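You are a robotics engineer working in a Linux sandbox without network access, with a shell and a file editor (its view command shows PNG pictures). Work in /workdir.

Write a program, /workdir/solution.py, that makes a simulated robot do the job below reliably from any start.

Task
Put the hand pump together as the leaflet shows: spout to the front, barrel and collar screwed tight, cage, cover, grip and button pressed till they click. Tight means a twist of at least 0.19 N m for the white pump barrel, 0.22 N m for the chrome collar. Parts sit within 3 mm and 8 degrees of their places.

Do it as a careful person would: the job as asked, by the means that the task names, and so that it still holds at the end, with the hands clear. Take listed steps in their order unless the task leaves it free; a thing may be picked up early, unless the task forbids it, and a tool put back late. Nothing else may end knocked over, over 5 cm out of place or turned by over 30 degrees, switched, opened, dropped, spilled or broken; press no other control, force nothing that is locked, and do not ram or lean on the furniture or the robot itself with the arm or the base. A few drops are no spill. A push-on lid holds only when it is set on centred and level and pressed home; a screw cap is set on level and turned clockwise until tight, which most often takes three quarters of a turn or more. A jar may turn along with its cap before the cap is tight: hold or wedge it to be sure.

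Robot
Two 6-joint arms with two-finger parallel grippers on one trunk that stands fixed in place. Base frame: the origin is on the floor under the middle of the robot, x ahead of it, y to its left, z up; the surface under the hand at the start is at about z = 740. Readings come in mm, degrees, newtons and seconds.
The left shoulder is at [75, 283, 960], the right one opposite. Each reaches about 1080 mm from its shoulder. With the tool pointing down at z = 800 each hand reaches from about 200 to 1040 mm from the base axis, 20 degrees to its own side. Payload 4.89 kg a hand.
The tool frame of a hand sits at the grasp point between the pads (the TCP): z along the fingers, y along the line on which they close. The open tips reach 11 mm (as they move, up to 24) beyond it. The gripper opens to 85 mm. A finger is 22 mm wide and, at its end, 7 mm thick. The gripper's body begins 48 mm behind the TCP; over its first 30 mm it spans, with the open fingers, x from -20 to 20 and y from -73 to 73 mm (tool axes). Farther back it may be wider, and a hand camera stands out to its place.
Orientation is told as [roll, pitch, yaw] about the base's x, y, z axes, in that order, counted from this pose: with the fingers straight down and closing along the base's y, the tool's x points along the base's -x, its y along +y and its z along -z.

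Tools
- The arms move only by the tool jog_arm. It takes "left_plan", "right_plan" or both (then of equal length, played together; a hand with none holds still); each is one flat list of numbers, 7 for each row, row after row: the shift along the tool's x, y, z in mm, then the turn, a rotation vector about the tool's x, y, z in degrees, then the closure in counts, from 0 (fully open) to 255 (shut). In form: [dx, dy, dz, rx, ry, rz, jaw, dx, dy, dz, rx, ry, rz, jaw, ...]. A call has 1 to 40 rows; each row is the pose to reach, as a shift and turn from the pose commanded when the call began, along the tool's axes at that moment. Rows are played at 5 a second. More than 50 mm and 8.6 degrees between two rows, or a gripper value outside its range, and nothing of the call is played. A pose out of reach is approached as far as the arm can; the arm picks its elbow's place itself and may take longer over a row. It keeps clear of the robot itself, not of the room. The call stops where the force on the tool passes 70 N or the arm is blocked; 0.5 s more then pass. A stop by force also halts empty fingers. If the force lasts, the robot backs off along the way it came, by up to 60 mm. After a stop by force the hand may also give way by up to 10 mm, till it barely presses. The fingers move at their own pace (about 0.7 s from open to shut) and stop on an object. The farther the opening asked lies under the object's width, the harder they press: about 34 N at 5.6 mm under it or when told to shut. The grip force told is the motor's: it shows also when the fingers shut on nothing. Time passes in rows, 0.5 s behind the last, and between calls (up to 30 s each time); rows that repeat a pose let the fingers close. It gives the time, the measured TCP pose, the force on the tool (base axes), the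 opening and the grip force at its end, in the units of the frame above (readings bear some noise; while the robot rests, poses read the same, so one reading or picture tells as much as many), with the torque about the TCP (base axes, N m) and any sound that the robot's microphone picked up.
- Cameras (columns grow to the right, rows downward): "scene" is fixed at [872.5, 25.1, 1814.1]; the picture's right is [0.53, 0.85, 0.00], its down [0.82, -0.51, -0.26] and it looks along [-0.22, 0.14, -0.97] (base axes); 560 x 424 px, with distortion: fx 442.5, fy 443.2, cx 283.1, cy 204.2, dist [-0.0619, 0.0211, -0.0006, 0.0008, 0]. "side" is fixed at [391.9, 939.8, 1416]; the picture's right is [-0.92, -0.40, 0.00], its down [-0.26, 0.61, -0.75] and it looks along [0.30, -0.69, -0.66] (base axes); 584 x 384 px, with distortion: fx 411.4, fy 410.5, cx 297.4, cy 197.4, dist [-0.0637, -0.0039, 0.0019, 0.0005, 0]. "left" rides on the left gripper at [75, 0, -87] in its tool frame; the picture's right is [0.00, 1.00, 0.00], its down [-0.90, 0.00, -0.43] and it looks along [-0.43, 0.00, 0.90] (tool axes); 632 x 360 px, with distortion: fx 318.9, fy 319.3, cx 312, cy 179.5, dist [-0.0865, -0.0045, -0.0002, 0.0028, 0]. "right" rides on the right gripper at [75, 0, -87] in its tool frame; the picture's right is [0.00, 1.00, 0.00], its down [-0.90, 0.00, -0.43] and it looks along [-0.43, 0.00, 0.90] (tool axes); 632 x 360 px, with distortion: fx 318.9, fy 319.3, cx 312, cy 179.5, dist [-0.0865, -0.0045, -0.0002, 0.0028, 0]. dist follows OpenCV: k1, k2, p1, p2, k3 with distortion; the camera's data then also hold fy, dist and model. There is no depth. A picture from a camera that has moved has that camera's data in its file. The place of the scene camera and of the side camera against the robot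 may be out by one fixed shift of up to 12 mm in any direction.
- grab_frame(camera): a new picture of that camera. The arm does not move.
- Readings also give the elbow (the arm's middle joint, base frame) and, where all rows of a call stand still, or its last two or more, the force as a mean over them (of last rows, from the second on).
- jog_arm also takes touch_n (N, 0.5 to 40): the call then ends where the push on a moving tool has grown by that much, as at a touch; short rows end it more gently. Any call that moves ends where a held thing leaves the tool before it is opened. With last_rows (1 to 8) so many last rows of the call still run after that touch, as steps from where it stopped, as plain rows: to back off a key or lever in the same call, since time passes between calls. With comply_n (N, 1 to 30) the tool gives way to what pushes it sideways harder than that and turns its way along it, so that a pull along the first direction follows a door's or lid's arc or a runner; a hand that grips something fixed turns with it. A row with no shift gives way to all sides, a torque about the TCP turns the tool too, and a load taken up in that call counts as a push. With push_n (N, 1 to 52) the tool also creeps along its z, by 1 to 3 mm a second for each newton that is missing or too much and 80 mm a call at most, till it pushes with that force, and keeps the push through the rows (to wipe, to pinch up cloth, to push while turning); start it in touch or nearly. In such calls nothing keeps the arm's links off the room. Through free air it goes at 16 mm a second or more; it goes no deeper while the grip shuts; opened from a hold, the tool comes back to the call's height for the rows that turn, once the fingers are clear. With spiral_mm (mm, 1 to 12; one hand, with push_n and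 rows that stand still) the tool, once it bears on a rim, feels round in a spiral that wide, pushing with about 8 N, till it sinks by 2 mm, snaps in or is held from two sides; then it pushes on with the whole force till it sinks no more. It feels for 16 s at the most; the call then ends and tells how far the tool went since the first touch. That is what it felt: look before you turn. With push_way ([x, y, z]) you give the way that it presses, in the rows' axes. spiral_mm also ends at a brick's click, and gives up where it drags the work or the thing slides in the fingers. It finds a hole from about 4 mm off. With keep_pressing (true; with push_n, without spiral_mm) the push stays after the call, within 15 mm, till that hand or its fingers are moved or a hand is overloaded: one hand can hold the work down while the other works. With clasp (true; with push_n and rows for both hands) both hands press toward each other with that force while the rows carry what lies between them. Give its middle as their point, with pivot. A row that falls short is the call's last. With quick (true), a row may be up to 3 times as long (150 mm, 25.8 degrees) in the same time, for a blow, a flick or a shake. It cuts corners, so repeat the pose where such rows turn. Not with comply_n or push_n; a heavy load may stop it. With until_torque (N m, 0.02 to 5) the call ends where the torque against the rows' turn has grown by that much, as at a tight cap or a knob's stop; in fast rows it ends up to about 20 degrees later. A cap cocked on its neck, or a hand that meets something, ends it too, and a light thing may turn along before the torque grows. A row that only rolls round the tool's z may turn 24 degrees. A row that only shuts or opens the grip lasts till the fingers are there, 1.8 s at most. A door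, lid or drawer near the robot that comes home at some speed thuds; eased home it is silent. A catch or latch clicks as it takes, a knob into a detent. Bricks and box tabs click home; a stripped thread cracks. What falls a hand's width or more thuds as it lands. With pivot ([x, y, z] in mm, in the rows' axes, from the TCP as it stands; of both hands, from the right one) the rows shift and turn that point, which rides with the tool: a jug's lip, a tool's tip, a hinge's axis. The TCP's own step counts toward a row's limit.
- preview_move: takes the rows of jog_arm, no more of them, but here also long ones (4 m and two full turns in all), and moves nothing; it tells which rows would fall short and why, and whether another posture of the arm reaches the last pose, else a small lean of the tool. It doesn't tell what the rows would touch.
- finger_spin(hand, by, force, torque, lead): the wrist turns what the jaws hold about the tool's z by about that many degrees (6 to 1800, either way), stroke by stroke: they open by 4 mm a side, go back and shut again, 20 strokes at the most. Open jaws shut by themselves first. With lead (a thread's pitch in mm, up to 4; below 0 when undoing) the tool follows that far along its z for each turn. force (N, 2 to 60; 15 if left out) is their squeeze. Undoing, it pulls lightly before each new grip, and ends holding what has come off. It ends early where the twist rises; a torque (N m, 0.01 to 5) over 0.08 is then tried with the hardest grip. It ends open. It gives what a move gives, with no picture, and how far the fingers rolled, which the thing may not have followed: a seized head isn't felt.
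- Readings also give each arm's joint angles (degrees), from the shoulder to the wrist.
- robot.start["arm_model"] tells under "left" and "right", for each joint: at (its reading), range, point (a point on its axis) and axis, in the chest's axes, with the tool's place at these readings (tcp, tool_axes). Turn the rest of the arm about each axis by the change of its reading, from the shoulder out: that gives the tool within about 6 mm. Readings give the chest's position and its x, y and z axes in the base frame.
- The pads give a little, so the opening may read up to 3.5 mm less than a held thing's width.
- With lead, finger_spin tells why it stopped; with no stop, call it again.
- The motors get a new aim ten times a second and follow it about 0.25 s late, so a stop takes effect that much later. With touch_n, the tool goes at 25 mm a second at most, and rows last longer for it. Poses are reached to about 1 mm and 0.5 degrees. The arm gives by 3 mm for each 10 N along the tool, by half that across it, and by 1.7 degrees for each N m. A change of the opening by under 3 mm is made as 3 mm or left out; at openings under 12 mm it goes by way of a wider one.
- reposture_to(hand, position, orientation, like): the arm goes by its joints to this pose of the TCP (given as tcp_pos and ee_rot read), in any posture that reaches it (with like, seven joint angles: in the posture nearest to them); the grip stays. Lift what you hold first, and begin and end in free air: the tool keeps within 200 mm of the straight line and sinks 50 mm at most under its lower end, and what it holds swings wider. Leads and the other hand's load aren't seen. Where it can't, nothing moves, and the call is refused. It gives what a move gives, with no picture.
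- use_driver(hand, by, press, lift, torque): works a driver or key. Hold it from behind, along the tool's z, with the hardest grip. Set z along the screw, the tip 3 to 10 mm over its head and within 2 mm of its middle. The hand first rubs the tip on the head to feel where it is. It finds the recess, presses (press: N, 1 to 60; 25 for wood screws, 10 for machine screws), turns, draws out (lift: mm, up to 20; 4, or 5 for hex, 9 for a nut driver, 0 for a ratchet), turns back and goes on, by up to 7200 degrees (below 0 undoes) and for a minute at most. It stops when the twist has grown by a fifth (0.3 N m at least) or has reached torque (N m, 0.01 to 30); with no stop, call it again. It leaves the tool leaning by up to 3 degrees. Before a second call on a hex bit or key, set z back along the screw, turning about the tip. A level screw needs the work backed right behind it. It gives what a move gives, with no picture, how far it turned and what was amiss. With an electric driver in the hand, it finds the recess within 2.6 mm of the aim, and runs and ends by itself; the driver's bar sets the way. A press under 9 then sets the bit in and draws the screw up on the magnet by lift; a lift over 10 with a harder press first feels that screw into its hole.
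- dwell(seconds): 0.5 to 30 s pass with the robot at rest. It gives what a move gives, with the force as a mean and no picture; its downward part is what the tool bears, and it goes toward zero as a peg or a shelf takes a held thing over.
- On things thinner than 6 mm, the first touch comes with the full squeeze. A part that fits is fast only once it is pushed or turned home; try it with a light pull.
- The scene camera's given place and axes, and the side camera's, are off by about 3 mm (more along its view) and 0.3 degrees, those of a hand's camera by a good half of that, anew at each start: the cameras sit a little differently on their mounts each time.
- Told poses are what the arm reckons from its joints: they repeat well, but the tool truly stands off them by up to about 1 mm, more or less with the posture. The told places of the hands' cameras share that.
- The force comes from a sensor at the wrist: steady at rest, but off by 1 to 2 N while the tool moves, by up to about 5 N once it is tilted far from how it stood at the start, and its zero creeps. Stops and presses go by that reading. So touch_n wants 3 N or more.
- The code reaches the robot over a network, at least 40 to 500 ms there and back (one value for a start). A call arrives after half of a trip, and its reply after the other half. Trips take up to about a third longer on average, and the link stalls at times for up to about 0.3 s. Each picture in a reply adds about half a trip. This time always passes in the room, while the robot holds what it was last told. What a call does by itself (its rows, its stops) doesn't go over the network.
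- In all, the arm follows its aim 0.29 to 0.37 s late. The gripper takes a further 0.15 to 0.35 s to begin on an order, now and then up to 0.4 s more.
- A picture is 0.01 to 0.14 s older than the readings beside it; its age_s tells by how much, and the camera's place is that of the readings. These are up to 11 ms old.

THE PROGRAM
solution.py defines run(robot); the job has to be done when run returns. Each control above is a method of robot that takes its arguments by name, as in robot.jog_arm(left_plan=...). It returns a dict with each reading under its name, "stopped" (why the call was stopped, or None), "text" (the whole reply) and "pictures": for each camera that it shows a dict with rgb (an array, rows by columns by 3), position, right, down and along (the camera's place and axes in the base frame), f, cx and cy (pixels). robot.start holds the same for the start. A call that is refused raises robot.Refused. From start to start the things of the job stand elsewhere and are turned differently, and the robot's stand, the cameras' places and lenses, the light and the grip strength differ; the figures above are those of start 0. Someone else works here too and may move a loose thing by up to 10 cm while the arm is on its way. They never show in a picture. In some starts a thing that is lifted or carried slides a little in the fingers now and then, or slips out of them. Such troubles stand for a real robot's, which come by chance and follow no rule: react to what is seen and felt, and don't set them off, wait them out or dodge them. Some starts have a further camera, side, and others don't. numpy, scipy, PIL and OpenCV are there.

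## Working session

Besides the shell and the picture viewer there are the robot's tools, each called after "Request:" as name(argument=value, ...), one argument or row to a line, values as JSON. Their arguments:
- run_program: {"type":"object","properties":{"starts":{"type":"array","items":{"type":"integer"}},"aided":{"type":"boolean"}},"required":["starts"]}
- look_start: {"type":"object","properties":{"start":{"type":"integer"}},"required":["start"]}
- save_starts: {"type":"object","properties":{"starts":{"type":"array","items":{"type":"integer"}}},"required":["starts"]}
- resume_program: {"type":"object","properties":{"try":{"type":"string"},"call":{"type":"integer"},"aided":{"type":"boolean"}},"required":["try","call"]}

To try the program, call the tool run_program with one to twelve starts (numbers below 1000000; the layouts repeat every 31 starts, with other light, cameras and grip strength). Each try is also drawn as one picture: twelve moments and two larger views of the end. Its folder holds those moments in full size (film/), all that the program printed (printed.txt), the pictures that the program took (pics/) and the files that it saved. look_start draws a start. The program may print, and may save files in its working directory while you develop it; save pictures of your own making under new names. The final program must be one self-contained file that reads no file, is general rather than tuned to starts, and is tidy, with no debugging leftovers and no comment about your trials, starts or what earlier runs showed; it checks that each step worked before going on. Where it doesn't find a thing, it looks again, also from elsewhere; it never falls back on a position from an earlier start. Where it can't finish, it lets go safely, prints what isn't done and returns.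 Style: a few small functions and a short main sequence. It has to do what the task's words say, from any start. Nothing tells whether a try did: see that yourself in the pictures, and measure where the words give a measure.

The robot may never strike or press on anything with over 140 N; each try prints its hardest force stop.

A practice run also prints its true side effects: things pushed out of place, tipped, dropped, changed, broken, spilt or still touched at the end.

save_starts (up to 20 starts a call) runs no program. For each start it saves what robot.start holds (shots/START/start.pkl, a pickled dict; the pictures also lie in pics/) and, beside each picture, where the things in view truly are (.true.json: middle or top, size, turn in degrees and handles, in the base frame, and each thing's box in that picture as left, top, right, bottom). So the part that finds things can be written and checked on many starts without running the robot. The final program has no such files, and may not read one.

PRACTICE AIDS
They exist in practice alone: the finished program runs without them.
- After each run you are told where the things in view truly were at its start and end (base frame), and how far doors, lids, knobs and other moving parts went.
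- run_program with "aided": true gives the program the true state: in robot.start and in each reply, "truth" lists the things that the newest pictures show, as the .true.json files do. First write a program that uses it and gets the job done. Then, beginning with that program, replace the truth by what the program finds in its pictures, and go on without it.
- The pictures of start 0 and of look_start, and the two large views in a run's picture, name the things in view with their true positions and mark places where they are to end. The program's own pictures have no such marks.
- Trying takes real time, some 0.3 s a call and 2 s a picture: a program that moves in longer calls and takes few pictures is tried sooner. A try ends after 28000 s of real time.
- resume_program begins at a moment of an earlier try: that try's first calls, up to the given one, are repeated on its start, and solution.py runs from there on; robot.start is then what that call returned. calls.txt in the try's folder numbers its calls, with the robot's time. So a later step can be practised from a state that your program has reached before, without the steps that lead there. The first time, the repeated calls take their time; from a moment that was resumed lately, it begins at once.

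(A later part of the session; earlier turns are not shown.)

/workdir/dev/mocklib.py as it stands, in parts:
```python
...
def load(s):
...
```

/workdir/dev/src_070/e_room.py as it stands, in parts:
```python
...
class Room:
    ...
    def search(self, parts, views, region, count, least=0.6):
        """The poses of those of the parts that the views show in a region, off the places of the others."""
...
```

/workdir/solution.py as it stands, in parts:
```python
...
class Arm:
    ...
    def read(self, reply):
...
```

Request:
run_program(
  starts=[1,2,3,7,12,13,18,19],
  aided=true,
)

```text
start 1: the program ran to its end; ended at 1083 s after 514 calls; force stops 0; side effects: none; picture: runs/082_start1/film.png
truly, at the start (base frame, mm): blue valve ball middle [1018.0, -51.0, 748.0], turned 27.0 degrees; black gasket middle [941.0, 131.0, 742.0], turned 91.0 degrees; chrome spout middle [748.0, 523.0, 758.0], turned -47.0 degrees; green outlet valve middle [627.0, 122.0, 749.0], turned 43.0 degrees; orange plunger middle [973.0, -161.0, 797.0], turned 11.0 degrees; grey guide bush middle [706.0, 40.0, 756.0], turned -61.0 degrees; red rod seal middle [833.0, -195.0, 747.0], turned 96.0 degrees; yellow ball cage middle [754.0, -63.0, 759.0], turned -87.0 degrees; white pump barrel middle [686.0, 200.0, 785.0], turned -91.0 degrees; chrome valve cover middle [808.0, -113.0, 759.0], turned 91.0 degrees; chrome collar middle [884.0, 19.0, 765.0], turned -87.0 degrees; black ribbed grip middle [705.0, 325.0, 750.0], turned -136.0 degrees; grey grip button middle [894.0, -61.0, 763.0], turned -87.0 degrees
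truly, at the end (base frame, mm): blue valve ball middle [794.0, 180.0, 809.0], turned -30.0 degrees; black gasket middle [795.0, 180.0, 837.0], turned 44.0 degrees; chrome spout middle [748.0, 523.0, 758.0], turned -47.0 degrees; green outlet valve middle [627.0, 122.0, 749.0], turned 43.0 degrees; orange plunger middle [794.0, 180.0, 871.0], turned 51.0 degrees; grey guide bush middle [794.0, 180.0, 881.0], turned -45.0 degrees; red rod seal middle [794.0, 180.0, 892.0], turned -137.0 degrees; yellow ball cage middle [794.0, 180.0, 811.0], turned -63.0 degrees; white pump barrel middle [794.0, 180.0, 835.0], turned -78.0 degrees; chrome valve cover middle [808.0, -113.0, 759.0], turned 91.0 degrees; chrome collar middle [794.0, 180.0, 884.0], turned -78.0 degrees; black ribbed grip middle [705.0, 325.0, 750.0], turned -136.0 degrees; grey grip button middle [894.0, -61.0, 763.0], turned -87.0 degrees; hand pump leaflet middle [949.0, 411.0, 873.0], turned -90.0 degrees; small draining board middle [858.0, -58.0, 750.0], turned -87.0 degrees
without ('spout',)
The barrel is tight at 0.59 N m.

start 2: the program ran to its end; ended at 1090 s after 509 calls; force stops 0; side effects: none; picture: runs/082_start2/film.png
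truly, at the start (base frame, mm): blue valve ball middle [618.0, 74.0, 748.0], turned -35.0 degrees; black gasket middle [951.0, -156.0, 746.0], turned -116.0 degrees; chrome spout middle [747.0, 398.0, 758.0], turned -102.0 degrees; green outlet valve middle [815.0, -274.0, 757.0], turned 136.0 degrees; orange plunger middle [924.0, 71.0, 789.0], turned 155.0 degrees; grey guide bush middle [866.0, 73.0, 748.0], turned -72.0 degrees; red rod seal middle [893.0, -41.0, 750.0], turned 83.0 degrees; yellow ball cage middle [671.0, -168.0, 759.0], turned -87.0 degrees; white pump barrel middle [656.0, 183.0, 785.0], turned -120.0 degrees; chrome valve cover middle [725.0, -213.0, 759.0], turned -163.0 degrees; chrome collar middle [802.0, -87.0, 765.0], turned -87.0 degrees; black ribbed grip middle [741.0, 229.0, 750.0], turned -179.0 degrees; grey grip button middle [811.0, -166.0, 763.0], turned -87.0 degrees; small draining board middle [776.0, -163.0, 750.0], turned -87.0 degrees
truly, at the end (base frame, mm): blue valve ball middle [794.0, 80.0, 809.0], turned -18.0 degrees; black gasket middle [794.0, 81.0, 837.0], turned -97.0 degrees; chrome spout middle [747.0, 398.0, 758.0], turned -102.0 degrees; green outlet valve middle [814.0, -274.0, 757.0], turned 136.0 degrees; orange plunger middle [794.0, 80.0, 871.0], turned 131.0 degrees; grey guide bush middle [793.0, 80.0, 881.0], turned -89.0 degrees; red rod seal middle [793.0, 80.0, 892.0], turned 120.0 degrees; yellow ball cage middle [794.0, 80.0, 811.0], turned -55.0 degrees; white pump barrel middle [794.0, 80.0, 835.0], turned -114.0 degrees; chrome valve cover middle [724.0, -213.0, 759.0], turned -163.0 degrees; chrome collar middle [794.0, 80.0, 884.0], turned -57.0 degrees; black ribbed grip middle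 [741.0, 229.0, 750.0], turned -179.0 degrees; grey grip button middle [810.0, -166.0, 763.0], turned -87.0 degrees; small draining board middle [775.0, -163.0, 750.0], turned -87.0 degrees; hand pump leaflet middle [940.0, 341.0, 873.0], turned -90.0 degrees
without ('spout',)
The barrel is tight at 0.49 N m.

start 3: the program ran to its end; ended at 820 s after 400 calls; force stops 0; side effects: hp spout is still touched; picture: runs/082_start3/film.png
truly, at the start (base frame, mm): blue valve ball middle [688.0, 325.0, 748.0], turned -30.0 degrees; black gasket middle [740.0, 249.0, 742.0], turned 96.0 degrees; chrome spout middle [732.0, 482.0, 758.0], turned -104.0 degrees; green outlet valve middle [935.0, -27.0, 757.0], turned -166.0 degrees; orange plunger middle [915.0, -118.0, 797.0], turned 53.0 degrees; grey guide bush middle [677.0, 26.0, 748.0], turned -36.0 degrees; red rod seal middle [717.0, -104.0, 750.0], turned -172.0 degrees; yellow ball cage middle [769.0, -15.0, 759.0], turned -67.0 degrees; white pump barrel middle [824.0, 370.0, 785.0], turned -92.0 degrees; chrome valve cover middle [826.0, -202.0, 751.0], turned 162.0 degrees; chrome collar middle [895.0, 44.0, 765.0], turned -94.0 degrees; black ribbed grip middle [733.0, 387.0, 750.0], turned -83.0 degrees; grey grip button middle [894.0, -36.0, 763.0], turned -94.0 degrees; small draining board middle [860.0, -29.0, 750.0], turned -94.0 degrees
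truly, at the end (base frame, mm): blue valve ball middle [844.0, 180.0, 809.0], turned -27.0 degrees; black gasket middle [844.0, 179.0, 837.0], turned 84.0 degrees; chrome spout middle [809.0, 180.0, 857.0], turned -91.0 degrees; green outlet valve middle [935.0, -27.0, 757.0], turned -166.0 degrees; orange plunger middle [915.0, -118.0, 797.0], turned 53.0 degrees; grey guide bush middle [677.0, 26.0, 748.0], turned -36.0 degrees; red rod seal middle [717.0, -104.0, 750.0], turned -172.0 degrees; yellow ball cage middle [844.0, 180.0, 811.0], turned -50.0 degrees; white pump barrel middle [844.0, 180.0, 835.0], turned -98.0 degrees; chrome valve cover middle [826.0, -202.0, 751.0], turned 162.0 degrees; chrome collar middle [844.0, 180.0, 884.0], turned -146.0 degrees; black ribbed grip middle [733.0, 387.0, 750.0], turned -83.0 degrees; grey grip button middle [894.0, -36.0, 763.0], turned -94.0 degrees; small draining board middle [860.0, -29.0, 750.0], turned -94.0 degrees; hand pump leaflet middle [976.0, 418.0, 873.0], turned -87.0 degrees
without ('plunger', 'bush', 'seal')
The barrel is tight at 0.66 N m.

start 7: the program ran to its end; ended at 998 s after 469 calls; force stops 0; side effects: none; picture: runs/082_start7/film.png
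truly, at the start (base frame, mm): blue valve ball middle [832.0, -264.0, 756.0], turned 101.0 degrees; black gasket middle [890.0, 7.0, 742.0], turned -83.0 degrees; chrome spout middle [655.0, 388.0, 758.0], turned -77.0 degrees; green outlet valve middle [735.0, -252.0, 757.0], turned 148.0 degrees; orange plunger middle [911.0, -163.0, 789.0], turned 41.0 degrees; grey guide bush middle [605.0, -266.0, 756.0], turned 84.0 degrees; red rod seal middle [657.0, -6.0, 742.0], turned -42.0 degrees; yellow ball cage middle [600.0, -181.0, 759.0], turned -45.0 degrees; white pump barrel middle [668.0, 193.0, 785.0], turned -83.0 degrees; chrome valve cover middle [671.0, -211.0, 759.0], turned 37.0 degrees; chrome collar middle [738.0, -105.0, 765.0], turned 96.0 degrees; black ribbed grip middle [642.0, 294.0, 750.0], turned -134.0 degrees; grey grip button middle [749.0, -164.0, 763.0], turned -90.0 degrees; small draining board middle [714.0, -159.0, 750.0], turned -90.0 degrees; hand pump leaflet middle [878.0, 330.0, 873.0], turned -86.0 degrees
truly, at the end (base frame, mm): black gasket middle [890.0, 7.0, 742.0], turned -83.0 degrees; chrome spout middle [709.0, 80.0, 853.0], turned -90.0 degrees; green outlet valve middle [735.0, -252.0, 757.0], turned 148.0 degrees; orange plunger middle [744.0, 80.0, 871.0], turned 56.0 degrees; grey guide bush middle [744.0, 81.0, 881.0], turned 133.0 degrees; red rod seal middle [744.0, 80.0, 892.0], turned 15.0 degrees; yellow ball cage middle [744.0, 80.0, 811.0], turned -7.0 degrees; white pump barrel middle [744.0, 80.0, 835.0], turned -69.0 degrees; chrome valve cover middle [671.0, -211.0, 759.0], turned 37.0 degrees; chrome collar middle [744.0, 80.0, 884.0], turned 39.0 degrees; black ribbed grip middle [642.0,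 294.0, 750.0], turned -134.0 degrees; grey grip button middle [749.0, -164.0, 763.0], turned -90.0 degrees; hand pump leaflet middle [878.0, 330.0, 873.0], turned -86.0 degrees; small draining board middle [714.0, -159.0, 750.0], turned -90.0 degrees
without ('gasket',)
The barrel is tight at 0.53 N m.

start 12: the program ran to its end; ended at 1133 s after 507 calls; force stops 0; side effects: none; picture: runs/082_start12/film.png
truly, at the start (base frame, mm): blue valve ball middle [682.0, -208.0, 756.0], turned -176.0 degrees; black gasket middle [886.0, -81.0, 754.0], turned -147.0 degrees; chrome spout middle [713.0, 417.0, 758.0], turned -38.0 degrees; green outlet valve middle [624.0, -73.0, 757.0], turned 65.0 degrees; orange plunger middle [997.0, -92.0, 789.0], turned -69.0 degrees; grey guide bush middle [877.0, 124.0, 748.0], turned -164.0 degrees; red rod seal middle [797.0, 38.0, 747.0], turned -73.0 degrees; yellow ball cage middle [664.0, -92.0, 759.0], turned -92.0 degrees; white pump barrel middle [665.0, 231.0, 785.0], turned -90.0 degrees; chrome valve cover middle [731.0, -174.0, 759.0], turned -92.0 degrees; chrome collar middle [801.0, -21.0, 765.0], turned -92.0 degrees; black ribbed grip middle [736.0, 286.0, 750.0], turned 88.0 degrees; grey grip button middle [804.0, -101.0, 763.0], turned -92.0 degrees; small draining board middle [769.0, -95.0, 750.0], turned -92.0 degrees; hand pump leaflet middle [938.0, 370.0, 873.0], turned -90.0 degrees
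truly, at the end (base frame, mm): blue valve ball middle [794.0, 130.0, 809.0], turned -141.0 degrees; black gasket middle [886.0, -81.0, 754.0], turned -147.0 degrees; chrome spout middle [759.0, 130.0, 853.0], turned -90.0 degrees; green outlet valve middle [624.0, -73.0, 757.0], turned 65.0 degrees; orange plunger middle [793.0, 130.0, 871.0], turned -39.0 degrees; grey guide bush middle [794.0, 131.0, 881.0], turned -98.0 degrees; red rod seal middle [793.0, 131.0, 892.0], turned -105.0 degrees; yellow ball cage middle [794.0, 130.0, 811.0], turned -56.0 degrees; white pump barrel middle [794.0, 130.0, 835.0], turned -84.0 degrees; chrome valve cover middle [731.0, -174.0, 759.0], turned -92.0 degrees; chrome collar middle [794.0, 130.0, 884.0], turned -167.0 degrees; black ribbed grip middle [736.0, 286.0, 750.0], turned 88.0 degrees; grey grip button middle [804.0, -101.0, 763.0], turned -92.0 degrees; hand pump leaflet middle [938.0, 370.0, 873.0], turned -90.0 degrees; small draining board middle [769.0, -95.0, 750.0], turned -92.0 degrees
without ('gasket',)
The barrel is tight at 0.71 N m.

start 13: the program ran to its end; ended at 1114 s after 509 calls; force stops 0; side effects: hp spout is still touched; picture: runs/082_start13/film.png
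truly, at the start (base frame, mm): blue valve ball middle [606.0, 240.0, 748.0], turned 56.0 degrees; black gasket middle [962.0, -133.0, 742.0], turned 116.0 degrees; chrome spout middle [715.0, 514.0, 758.0], turned -48.0 degrees; green outlet valve middle [1007.0, 36.0, 749.0], turned 173.0 degrees; orange plunger middle [956.0, 161.0, 789.0], turned 160.0 degrees; grey guide bush middle [832.0, -141.0, 756.0], turned -36.0 degrees; red rod seal middle [624.0, 157.0, 742.0], turned 145.0 degrees; yellow ball cage middle [672.0, -34.0, 759.0], turned -88.0 degrees; white pump barrel middle [706.0, 272.0, 785.0], turned -67.0 degrees; chrome valve cover middle [738.0, -181.0, 752.0], turned -178.0 degrees; chrome collar middle [803.0, 47.0, 765.0], turned -88.0 degrees; black ribbed grip middle [719.0, 360.0, 750.0], turned -146.0 degrees; grey grip button middle [812.0, -33.0, 763.0], turned -88.0 degrees; small draining board middle [777.0, -29.0, 750.0], turned -88.0 degrees
truly, at the end (base frame, mm): blue valve ball middle [794.0, 180.0, 809.0], turned 65.0 degrees; black gasket middle [795.0, 180.0, 837.0], turned 140.0 degrees; chrome spout middle [760.0, 181.0, 857.0], turned -92.0 degrees; green outlet valve middle [1007.0, 36.0, 749.0], turned 173.0 degrees; orange plunger middle [794.0, 180.0, 871.0], turned 120.0 degrees; grey guide bush middle [795.0, 180.0, 881.0], turned -21.0 degrees; red rod seal middle [624.0, 157.0, 742.0], turned 145.0 degrees; yellow ball cage middle [794.0, 180.0, 811.0], turned -26.0 degrees; white pump barrel middle [794.0, 180.0, 835.0], turned -70.0 degrees; chrome valve cover middle [738.0, -181.0, 752.0], turned -178.0 degrees; chrome collar middle [794.0, 180.0, 884.0], turned -134.0 degrees; black ribbed grip middle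 [719.0, 360.0, 750.0], turned -146.0 degrees; grey grip button middle [812.0, -33.0, 763.0], turned -88.0 degrees; small draining board middle [777.0, -29.0, 750.0], turned -88.0 degrees; hand pump leaflet middle [940.0, 427.0, 873.0], turned -90.0 degrees
without ('seal',)
The barrel is tight at 0.76 N m.

start 18: the program ran to its end; ended at 1282 s after 578 calls; force stops 0; side effects: hp spout is still touched; picture: runs/082_start18/film.png
truly, at the start (base frame, mm): blue valve ball middle [905.0, 32.0, 748.0], turned -8.0 degrees; black gasket middle [918.0, -25.0, 749.0], turned -95.0 degrees; chrome spout middle [715.0, 452.0, 758.0], turned 150.0 degrees; green outlet valve middle [626.0, -137.0, 749.0], turned 159.0 degrees; orange plunger middle [848.0, -253.0, 797.0], turned -7.0 degrees; grey guide bush middle [1003.0, -120.0, 748.0], turned -15.0 degrees; red rod seal middle [663.0, 160.0, 742.0], turned -73.0 degrees; yellow ball cage middle [689.0, -155.0, 759.0], turned -90.0 degrees; white pump barrel middle [780.0, 189.0, 785.0], turned -77.0 degrees; chrome valve cover middle [753.0, -185.0, 759.0], turned 52.0 degrees; chrome collar middle [815.0, -95.0, 765.0], turned -87.0 degrees; black ribbed grip middle [659.0, 252.0, 750.0], turned -127.0 degrees; grey grip button middle [829.0, -160.0, 763.0], turned -90.0 degrees; hand pump leaflet middle [942.0, 288.0, 873.0], turned -88.0 degrees; white hose elbow middle [739.0, 599.0, 769.0], turned -90.0 degrees; small draining board middle [794.0, -155.0, 750.0], turned -90.0 degrees
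truly, at the end (base frame, mm): blue valve ball middle [794.0, 80.0, 809.0], turned -44.0 degrees; black gasket middle [794.0, 79.0, 837.0], turned -169.0 degrees; chrome spout middle [759.0, 80.0, 857.0], turned -91.0 degrees; green outlet valve middle [626.0, -137.0, 749.0], turned 159.0 degrees; orange plunger middle [795.0, 80.0, 871.0], turned 14.0 degrees; grey guide bush middle [794.0, 80.0, 881.0], turned 38.0 degrees; red rod seal middle [794.0, 80.0, 892.0], turned -57.0 degrees; yellow ball cage middle [794.0, 80.0, 811.0], turned -58.0 degrees; white pump barrel middle [794.0, 80.0, 835.0], turned -68.0 degrees; chrome valve cover middle [753.0, -185.0, 759.0], turned 52.0 degrees; chrome collar middle [794.0, 80.0, 884.0], turned -120.0 degrees; black ribbed grip middle [659.0, 252.0, 750.0], turned -127.0 degrees; grey grip button middle [829.0, -160.0, 763.0], turned -90.0 degrees; small draining board middle [794.0, -155.0, 750.0], turned -90.0 degrees; hand pump leaflet middle [943.0, 291.0, 873.0], turned -88.0 degrees
without ()
The barrel is tight at 0.59 N m.
the fingers did not get the bush

start 19: the program ran to its end; ended at 744 s after 332 calls; force stops 0; side effects: none; picture: runs/082_start19/film.png
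truly, at the start (base frame, mm): blue valve ball middle [832.0, 150.0, 748.0], turned -52.0 degrees; black gasket middle [705.0, 174.0, 742.0], turned -14.0 degrees; chrome spout middle [687.0, 540.0, 758.0], turned 106.0 degrees; green outlet valve middle [994.0, -121.0, 749.0], turned -113.0 degrees; orange plunger middle [812.0, -155.0, 789.0], turned 156.0 degrees; grey guide bush middle [814.0, -83.0, 756.0], turned 27.0 degrees; red rod seal middle [891.0, -137.0, 748.0], turned 121.0 degrees; yellow ball cage middle [689.0, -5.0, 759.0], turned -90.0 degrees; white pump barrel middle [776.0, 382.0, 785.0], turned -60.0 degrees; chrome valve cover middle [742.0, -66.0, 759.0], turned -99.0 degrees; chrome collar middle [813.0, 82.0, 765.0], turned -67.0 degrees; black ribbed grip middle [670.0, 399.0, 750.0], turned -53.0 degrees; grey grip button middle [829.0, -10.0, 763.0], turned -90.0 degrees; small draining board middle [794.0, -5.0, 750.0], turned -90.0 degrees
truly, at the end (base frame, mm): black gasket middle [663.0, 304.0, 742.0], turned -4.0 degrees; chrome spout middle [687.0, 540.0, 758.0], turned 106.0 degrees; green outlet valve middle [994.0, -121.0, 749.0], turned -113.0 degrees; orange plunger middle [812.0, -155.0, 789.0], turned 156.0 degrees; grey guide bush middle [814.0, -83.0, 756.0], turned 27.0 degrees; red rod seal middle [891.0, -137.0, 748.0], turned 121.0 degrees; yellow ball cage middle [794.0, 230.0, 811.0], turned -63.0 degrees; white pump barrel middle [794.0, 230.0, 835.0], turned -72.0 degrees; chrome valve cover middle [742.0, -66.0, 759.0], turned -100.0 degrees; chrome collar middle [794.0, 230.0, 884.0], turned -58.0 degrees; black ribbed grip middle [670.0, 399.0, 750.0], turned -53.0 degrees; grey grip button middle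 [829.0, -10.0, 763.0], turned -90.0 degrees; hand pump leaflet middle [938.0, 470.0, 873.0], turned -90.0 degrees; small draining board middle [794.0, -5.0, 750.0], turned -90.0 degrees
without ('gasket', 'spout', 'plunger', 'bush', 'seal')
The barrel is tight at 0.54 N m.
```

```bash
cd /workdir; cp dev/final_070.py solution.py; cat > dev/ramps.py <<'EOF'
import re,sys,glob
for d in sorted(glob.glob(f'/workdir/runs/{sys.argv[1]}_*')):
    L=open(d+'/log.txt').read(); print('==',d.split('/')[-1],*re.findall(r'RAMP without.*',L),*re.findall(r'seated collar.*',L),*re.findall(r'heard: *\w*crack.*',L))
    m=re.findall(r'RAMP set on collar \[(.*)\]',L)
    if not m: continue
    y0=float(m[-1].split(',')[2]); out=[]
    for a,t,y in re.findall(r'RAMP (\d+\.\d) tz (\S+) \[(.*)\]',L):
        b,s,c=[float(v) if 'None' not in v else 0 for v in y.split(',')]
        tot=y0-c; tot+=360*round((float(a)-tot)/360); out.append(f'{tot:.0f}:{float(t):.2f}'.replace('0.','.'))
    print(' '.join(out[7:]),'| barrel,spout',b,s)
EOF
python3 dev/ramps.py 082
```

```text
== 082_start1 RAMP without ('spout',) seated collar [-0.2  0.2  6.2]
1042:.05 1044:.07 1047:.06 1049:.06 1052:.06 1054:.11 1057:.11 1059:.14 1061:.15 1064:.18 1066:.22 1069:.25 1071:.27 1073:.31 1076:.32 1079:.31 1080:.80 1080:1.46 1080:1.27 1080:1.13 1080:1.00 1080:.91 1080:.77 1080:.69 1080:.54 1080:.44 1080:.22 1080:.45 1080:.98 1080:1.39 1080:1.33 1080:1.11 1080:1.01 1080:.88 1080:.75 1080:.66 1080:.53 1080:.41 1080:.21 1080:.48 1080:.93 1080:1.37 1080:1.32 1080:1.10 1080:1.00 1080:.89 1080:.79 1080:.68 1080:.55 1080:.44 1080:.19 1080:.29 1080:.93 | barrel,spout -78.0 -47.0
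== 082_start12 RAMP without ('gasket',) seated collar [-0.2  0.2  5.8]
1044:.04 1046:.05 1049:.02 1052:.02 1054:.05 1057:.02 1059:.04 1062:.03 1064:.03 1067:.02 1069:.03 1072:.02 1074:.04 1077:.03 1079:.03 1082:.01 1084:.02 1087:.05 1089:.02 1092:.03 1094:.03 1097:.01 1100:.00 1102:.01 1104:.00 1107:.01 1109:.04 1112:.01 1114:.03 1117:.05 1120:.03 1122:.06 1125:.04 1127:.04 1129:.03 1132:.03 1135:.02 1137:.06 1140:.03 1142:.02 1145:.01 1147:.03 1150:.05 1152:.04 1155:.02 1157:.03 1160:.02 1163:.03 1165:.03 1167:.05 1170:.02 1172:.01 1175:.04 | barrel,spout -84.0 -90.0
== 082_start13 RAMP without ('seal',) seated collar [-0.4  0.   6.1]
1043:.03 1046:.00 1048:.02 1051:.02 1053:.01 1056:.02 1058:.01 1061:.02 1063:.03 1066:.02 1068:.03 1071:.02 1073:.07 1076:.12 1078:.14 1080:.19 1083:.24 1086:.28 1088:.33 1090:.36 1093:.38 1095:.45 1097:.45 1100:.53 1102:.44 1105:.56 1107:.64 1110:.69 1112:.72 1114:.75 1117:.79 1117:.68 1117:.57 1117:.49 1117:.37 1117:.28 1117:.05 1117:-.17 1117:.59 1118:.79 1121:.86 1123:.91 1125:.96 1127:.96 1129:.99 1132:1.09 1134:1.07 1136:1.15 1138:1.23 1141:1.25 1142:1.24 1145:1.29 1147:1.06 | barrel,spout -70.0 -93.0
== 082_start18 RAMP without () seated collar [-0.2 -0.1  5.4]
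1058:.05 1061:.03 1063:.06 1066:.05 1068:.04 1071:.03 1073:.09 1076:.14 1078:.19 1080:.19 1083:.26 1085:.32 1088:.37 1090:.38 1092:.41 1095:.41 1097:.48 1100:.56 1102:.51 1104:.62 1107:.70 1109:.75 1112:.75 1114:.82 1117:.77 1119:.91 1121:.93 1123:.99 1126:1.04 1128:1.10 1130:1.05 1133:1.18 1135:1.24 1137:1.24 1139:1.00 1139:.88 1139:.80 1139:.70 1139:.63 1139:.52 1139:.46 1139:.38 1139:.29 1139:.09 1139:.51 1139:.92 1140:.99 1140:.86 1140:.76 1140:.71 1140:.65 1140:.54 1140:.46 | barrel,spout -68.0 -91.0
== 082_start19 RAMP without ('gasket', 'spout', 'plunger', 'bush', 'seal') seated collar [-0.1 -0.1  6.2]
1044:.02 1046:.03 1049:.03 1051:.03 1054:.05 1056:.10 1058:.11 1061:.13 1063:.17 1066:.19 1068:.22 1070:.25 1073:.27 1076:.28 1078:.30 1080:.57 1080:.48 1080:.39 1080:.18 1080:.21 1080:.84 1080:1.26 1080:1.08 1080:.93 1080:.81 1080:.76 1080:.65 1080:.56 1080:.47 1080:.38 1080:.19 1080:.22 1080:.85 1080:1.22 1080:1.09 1080:.94 1080:.85 1080:.74 1080:.67 1080:.55 1080:.48 1080:.38 1080:.20 1080:.33 1080:.85 1080:1.24 1080:1.08 1080:.92 1080:.81 1080:.75 1080:.62 1080:.56 1080:.48 | barrel,spout -72.0 106.0
== 082_start2 RAMP without ('spout',) seated collar [0.2 0.2 6.3]
1044:.01 1047:.03 1050:.02 1052:.02 1054:.06 1057:.08 1059:.12 1062:.12 1064:.17 1067:.21 1069:.21 1071:.25 1074:.29 1077:.30 1079:.30 1080:.59 1080:.40 1080:.30 1080:.07 1080:.60 1080:1.03 1081:1.41 1081:1.30 1081:1.05 1081:.94 1080:.81 1080:.70 1080:.57 1080:.41 1080:.30 1080:.02 1080:.52 1080:.99 1081:1.45 1081:1.31 1081:1.06 1081:.94 1080:.78 1080:.70 1080:.54 1080:.43 1080:.28 1080:.05 1080:.59 1080:.97 1081:1.47 1081:1.32 1081:1.06 1081:.92 1080:.81 1080:.69 1080:.56 1080:.42 | barrel,spout -114.0 -102.0
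== 082_start3 RAMP without ('plunger', 'bush', 'seal') seated collar [0.2 0.2 6. ]
1045:.04 1047:.03 1050:.04 1052:.03 1055:.03 1057:.04 1060:.03 1062:.04 1065:.04 1067:.04 1070:-.03 1072:.06 1074:.03 1074:.09 1074:.11 1076:.13 1079:.18 1081:.21 1084:.28 1086:.32 1089:.35 1091:.39 1093:.44 1096:.39 1098:.52 1101:.49 1103:.61 1105:.63 1105:.56 1105:.50 1105:.43 1105:.36 1105:.29 1105:.13 1105:.21 1106:.66 1108:.65 1110:.73 1112:.77 1114:.81 1117:.83 1119:.87 1121:.89 1123:.95 1125:.98 1126:.78 1126:.70 1126:.65 1126:.61 1126:.51 1126:.45 1126:.38 1126:.25 | barrel,spout -98.0 -91.0
== 082_start7 RAMP without ('gasket',) seated collar [0.  0.2 6.2]
1043:.01 1045:.00 1048:.01 1050:.01 1053:.00 1055:.00 1057:.01 1060:.02 1062:.02 1065:.01 1067:-.01 1069:.00 1072:.01 1074:.01 1076:.00 1079:.02 1081:.00 1084:.00 1086:.02 1088:.00 1091:.02 1094:.00 1096:.01 1098:.01 1101:-.01 1103:.01 1106:.01 1108:.01 1111:.03 1113:-.01 1116:.01 1118:.00 1121:.01 1123:.01 1126:.02 1128:.01 1131:.01 1133:.00 1136:.02 1138:.00 1141:.00 1143:.01 1146:.00 1148:.02 1150:.01 1153:.00 1155:.03 1158:.01 1161:.01 1163:.02 1165:.00 1168:.02 1170:.01 | barrel,spout -69.0 -90.0
```

```bash
cd /workdir; python3 - <<'EOF'
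import pickle,glob,re
for d in sorted(glob.glob('runs/04[034]_*')):
    try: r=pickle.load(open(d+'/rec.pkl','rb'))
    except Exception as e: continue
    L=open(d+'/log.txt').read()
    V=[v for v in r['views'] if v['by']=='look_at' and v['truth'].get('collar',{}).get('centre',[0,0,0])[2]>880]
    if len(V)<4: continue
    m=re.search(r'\[(\d+) \d+s\] (tighten|TW) collar',L)
    if not m: continue
    n=int(m[1]); b=[v for v in V if v['n']<=n][-1]['truth']; a=[v for v in V if v['n']>n][0]['truth']
    rolled=[float(x) for x in re.findall(r'fingers rolled: (\S+)',L[L.rfind('seat collar'):])]
    t=(b['collar']['yaw']-a['collar']['yaw'])%360-(b['barrel']['yaw']-a['barrel']['yaw'])
    print(d[5:],'rolled',rolled,'true total',rolled[0]+t,'spout tilt',b['spout']['tilt'],a['spout']['tilt'],re.findall(r'collar is tight at (\S+)',open(d+'/printed.txt').read()))
EOF
```

```text
040_start1012 rolled [980.0, 108.0] true total 1089.0 spout tilt 1 0 []
040_start1015 rolled [980.0, 106.0] true total 1092.0 spout tilt 1 0 []
040_start1018 rolled [870.0, 227.0] true total 1109.0 spout tilt 1 0 []
040_start126 rolled [980.0, 104.0] true total 1099.0 spout tilt 1 0 []
040_start131 rolled [980.0, 104.0] true total 1104.0 spout tilt 1 0 []
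040_start24 rolled [980.0, 113.0] true total 1091.0 spout tilt 1 0 []
043_start1015 rolled [980.0, 106.0] true total 1092.0 spout tilt 1 0 ['0.45']
043_start1018 rolled [980.0, 106.0] true total 1093.0 spout tilt 1 0 ['0.49']
043_start103 rolled [980.0, 111.0] true total 1099.0 spout tilt 1 0 ['0.96']
043_start112 rolled [980.0, 109.0] true total 1095.0 spout tilt 1 0 ['1.06']
043_start120 rolled [880.0, 216.0] true total 1099.0 spout tilt 1 0 ['0.51']
043_start13 rolled [980.0, 108.0] true total 1090.0 spout tilt 1 0 ['0.46']
043_start131 rolled [980.0, 111.0] true total 1096.0 spout tilt 1 0 ['0.60']
043_start22 rolled [980.0, 113.0] true total 1104.0 spout tilt 1 0 ['0.51']
044_start10 rolled [980.0, 111.0] true total 1092.0 spout tilt 1 0 ['0.41']
044_start107 rolled [980.0, 105.0] true total 1093.0 spout tilt 1 0 ['0.53']
044_start14 rolled [870.0, 225.0] true total 1110.0 spout tilt 1 0 ['0.77']
044_start23 rolled [980.0, 108.0] true total 1104.0 spout tilt 1 0 ['0.66']
044_start24 rolled [980.0, 124.0] true total 1094.0 spout tilt 1 0 ['0.50']
044_start25 rolled [980.0, 113.0] true total 1086.0 spout tilt 1 0 ['0.39']
044_start5 rolled [980.0, 105.0] true total 1102.0 spout tilt 1 0 ['0.42']
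044_start6 rolled [980.0, 111.0] true total 1091.0 spout tilt 1 0 ['0.35']
```

```bash
cd /workdir; ls; ls dev; wc -l src/*
```

```text
dev
pics
runs
shots
solution.py
src
start0
align.py
att.py
base0.py
brief.sh
btn.pkl
btn_data.py
btn_ev.py
btn_ev2.py
build.py
byp.sh
cal0.pkl
crops.py
data.py
dbg_close.py
debug.py
ed.py
ends.pkl
ends_data.py
ends_ev.py
ends_ev2.py
ends_sum.py
ev_close.py
ev_gasket.py
ev_hold.py
ev_survey.py
ev_vac.py
ev_vac2.py
final_039.py
final_049.py
final_052.py
final_056.py
final_070.py
fit0.py
flip_mock.py
flip_mock2.py
hold_reach.py
lib.py
mem.py
mkrooms.py
mock.py
mocklib.py
over.py
par.sh
probe.py
quick.py
ramps.py
rims.py
rooms
seatfit.py
seatfit2.py
seats.py
show.py
spout_ev.py
spout_fit.py
spout_fit2.py
spoutang.py
src_028
src_031
src_032
src_037
src_038
src_039
src_049
src_051
src_052
src_056
src_070
survey_test.py
t_drag.py
t_flip.py
t_gasket.py
t_grip.py
t_lead.py
t_look.py
t_moved.py
t_onesurvey.py
t_ramp.py
t_ramp2.py
t_ramp3.py
t_seal.py
t_seal2.py
t_spout.py
t_tight.py
t_torque.py
t_twist.py
t_wedge.py
tcrops.py
truth.py
viz.py
  217 src/a_shapes.py
   86 src/b_models.py
  207 src/c_vision.py
  323 src/d_find.py
  166 src/e_room.py
  212 src/f_arm.py
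  137 src/g_plan.py
  419 src/h_job.py
   36 src/z_main.py
 1803 total
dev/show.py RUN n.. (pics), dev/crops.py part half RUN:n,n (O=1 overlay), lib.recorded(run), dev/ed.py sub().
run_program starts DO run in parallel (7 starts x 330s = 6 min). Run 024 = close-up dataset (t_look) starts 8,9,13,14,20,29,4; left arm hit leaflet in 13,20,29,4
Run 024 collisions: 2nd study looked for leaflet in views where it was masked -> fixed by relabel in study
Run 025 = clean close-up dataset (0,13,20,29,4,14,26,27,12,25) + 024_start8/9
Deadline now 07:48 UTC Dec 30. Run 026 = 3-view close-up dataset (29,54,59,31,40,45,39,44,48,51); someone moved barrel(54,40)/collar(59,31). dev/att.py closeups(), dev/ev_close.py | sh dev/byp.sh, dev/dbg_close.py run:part
```

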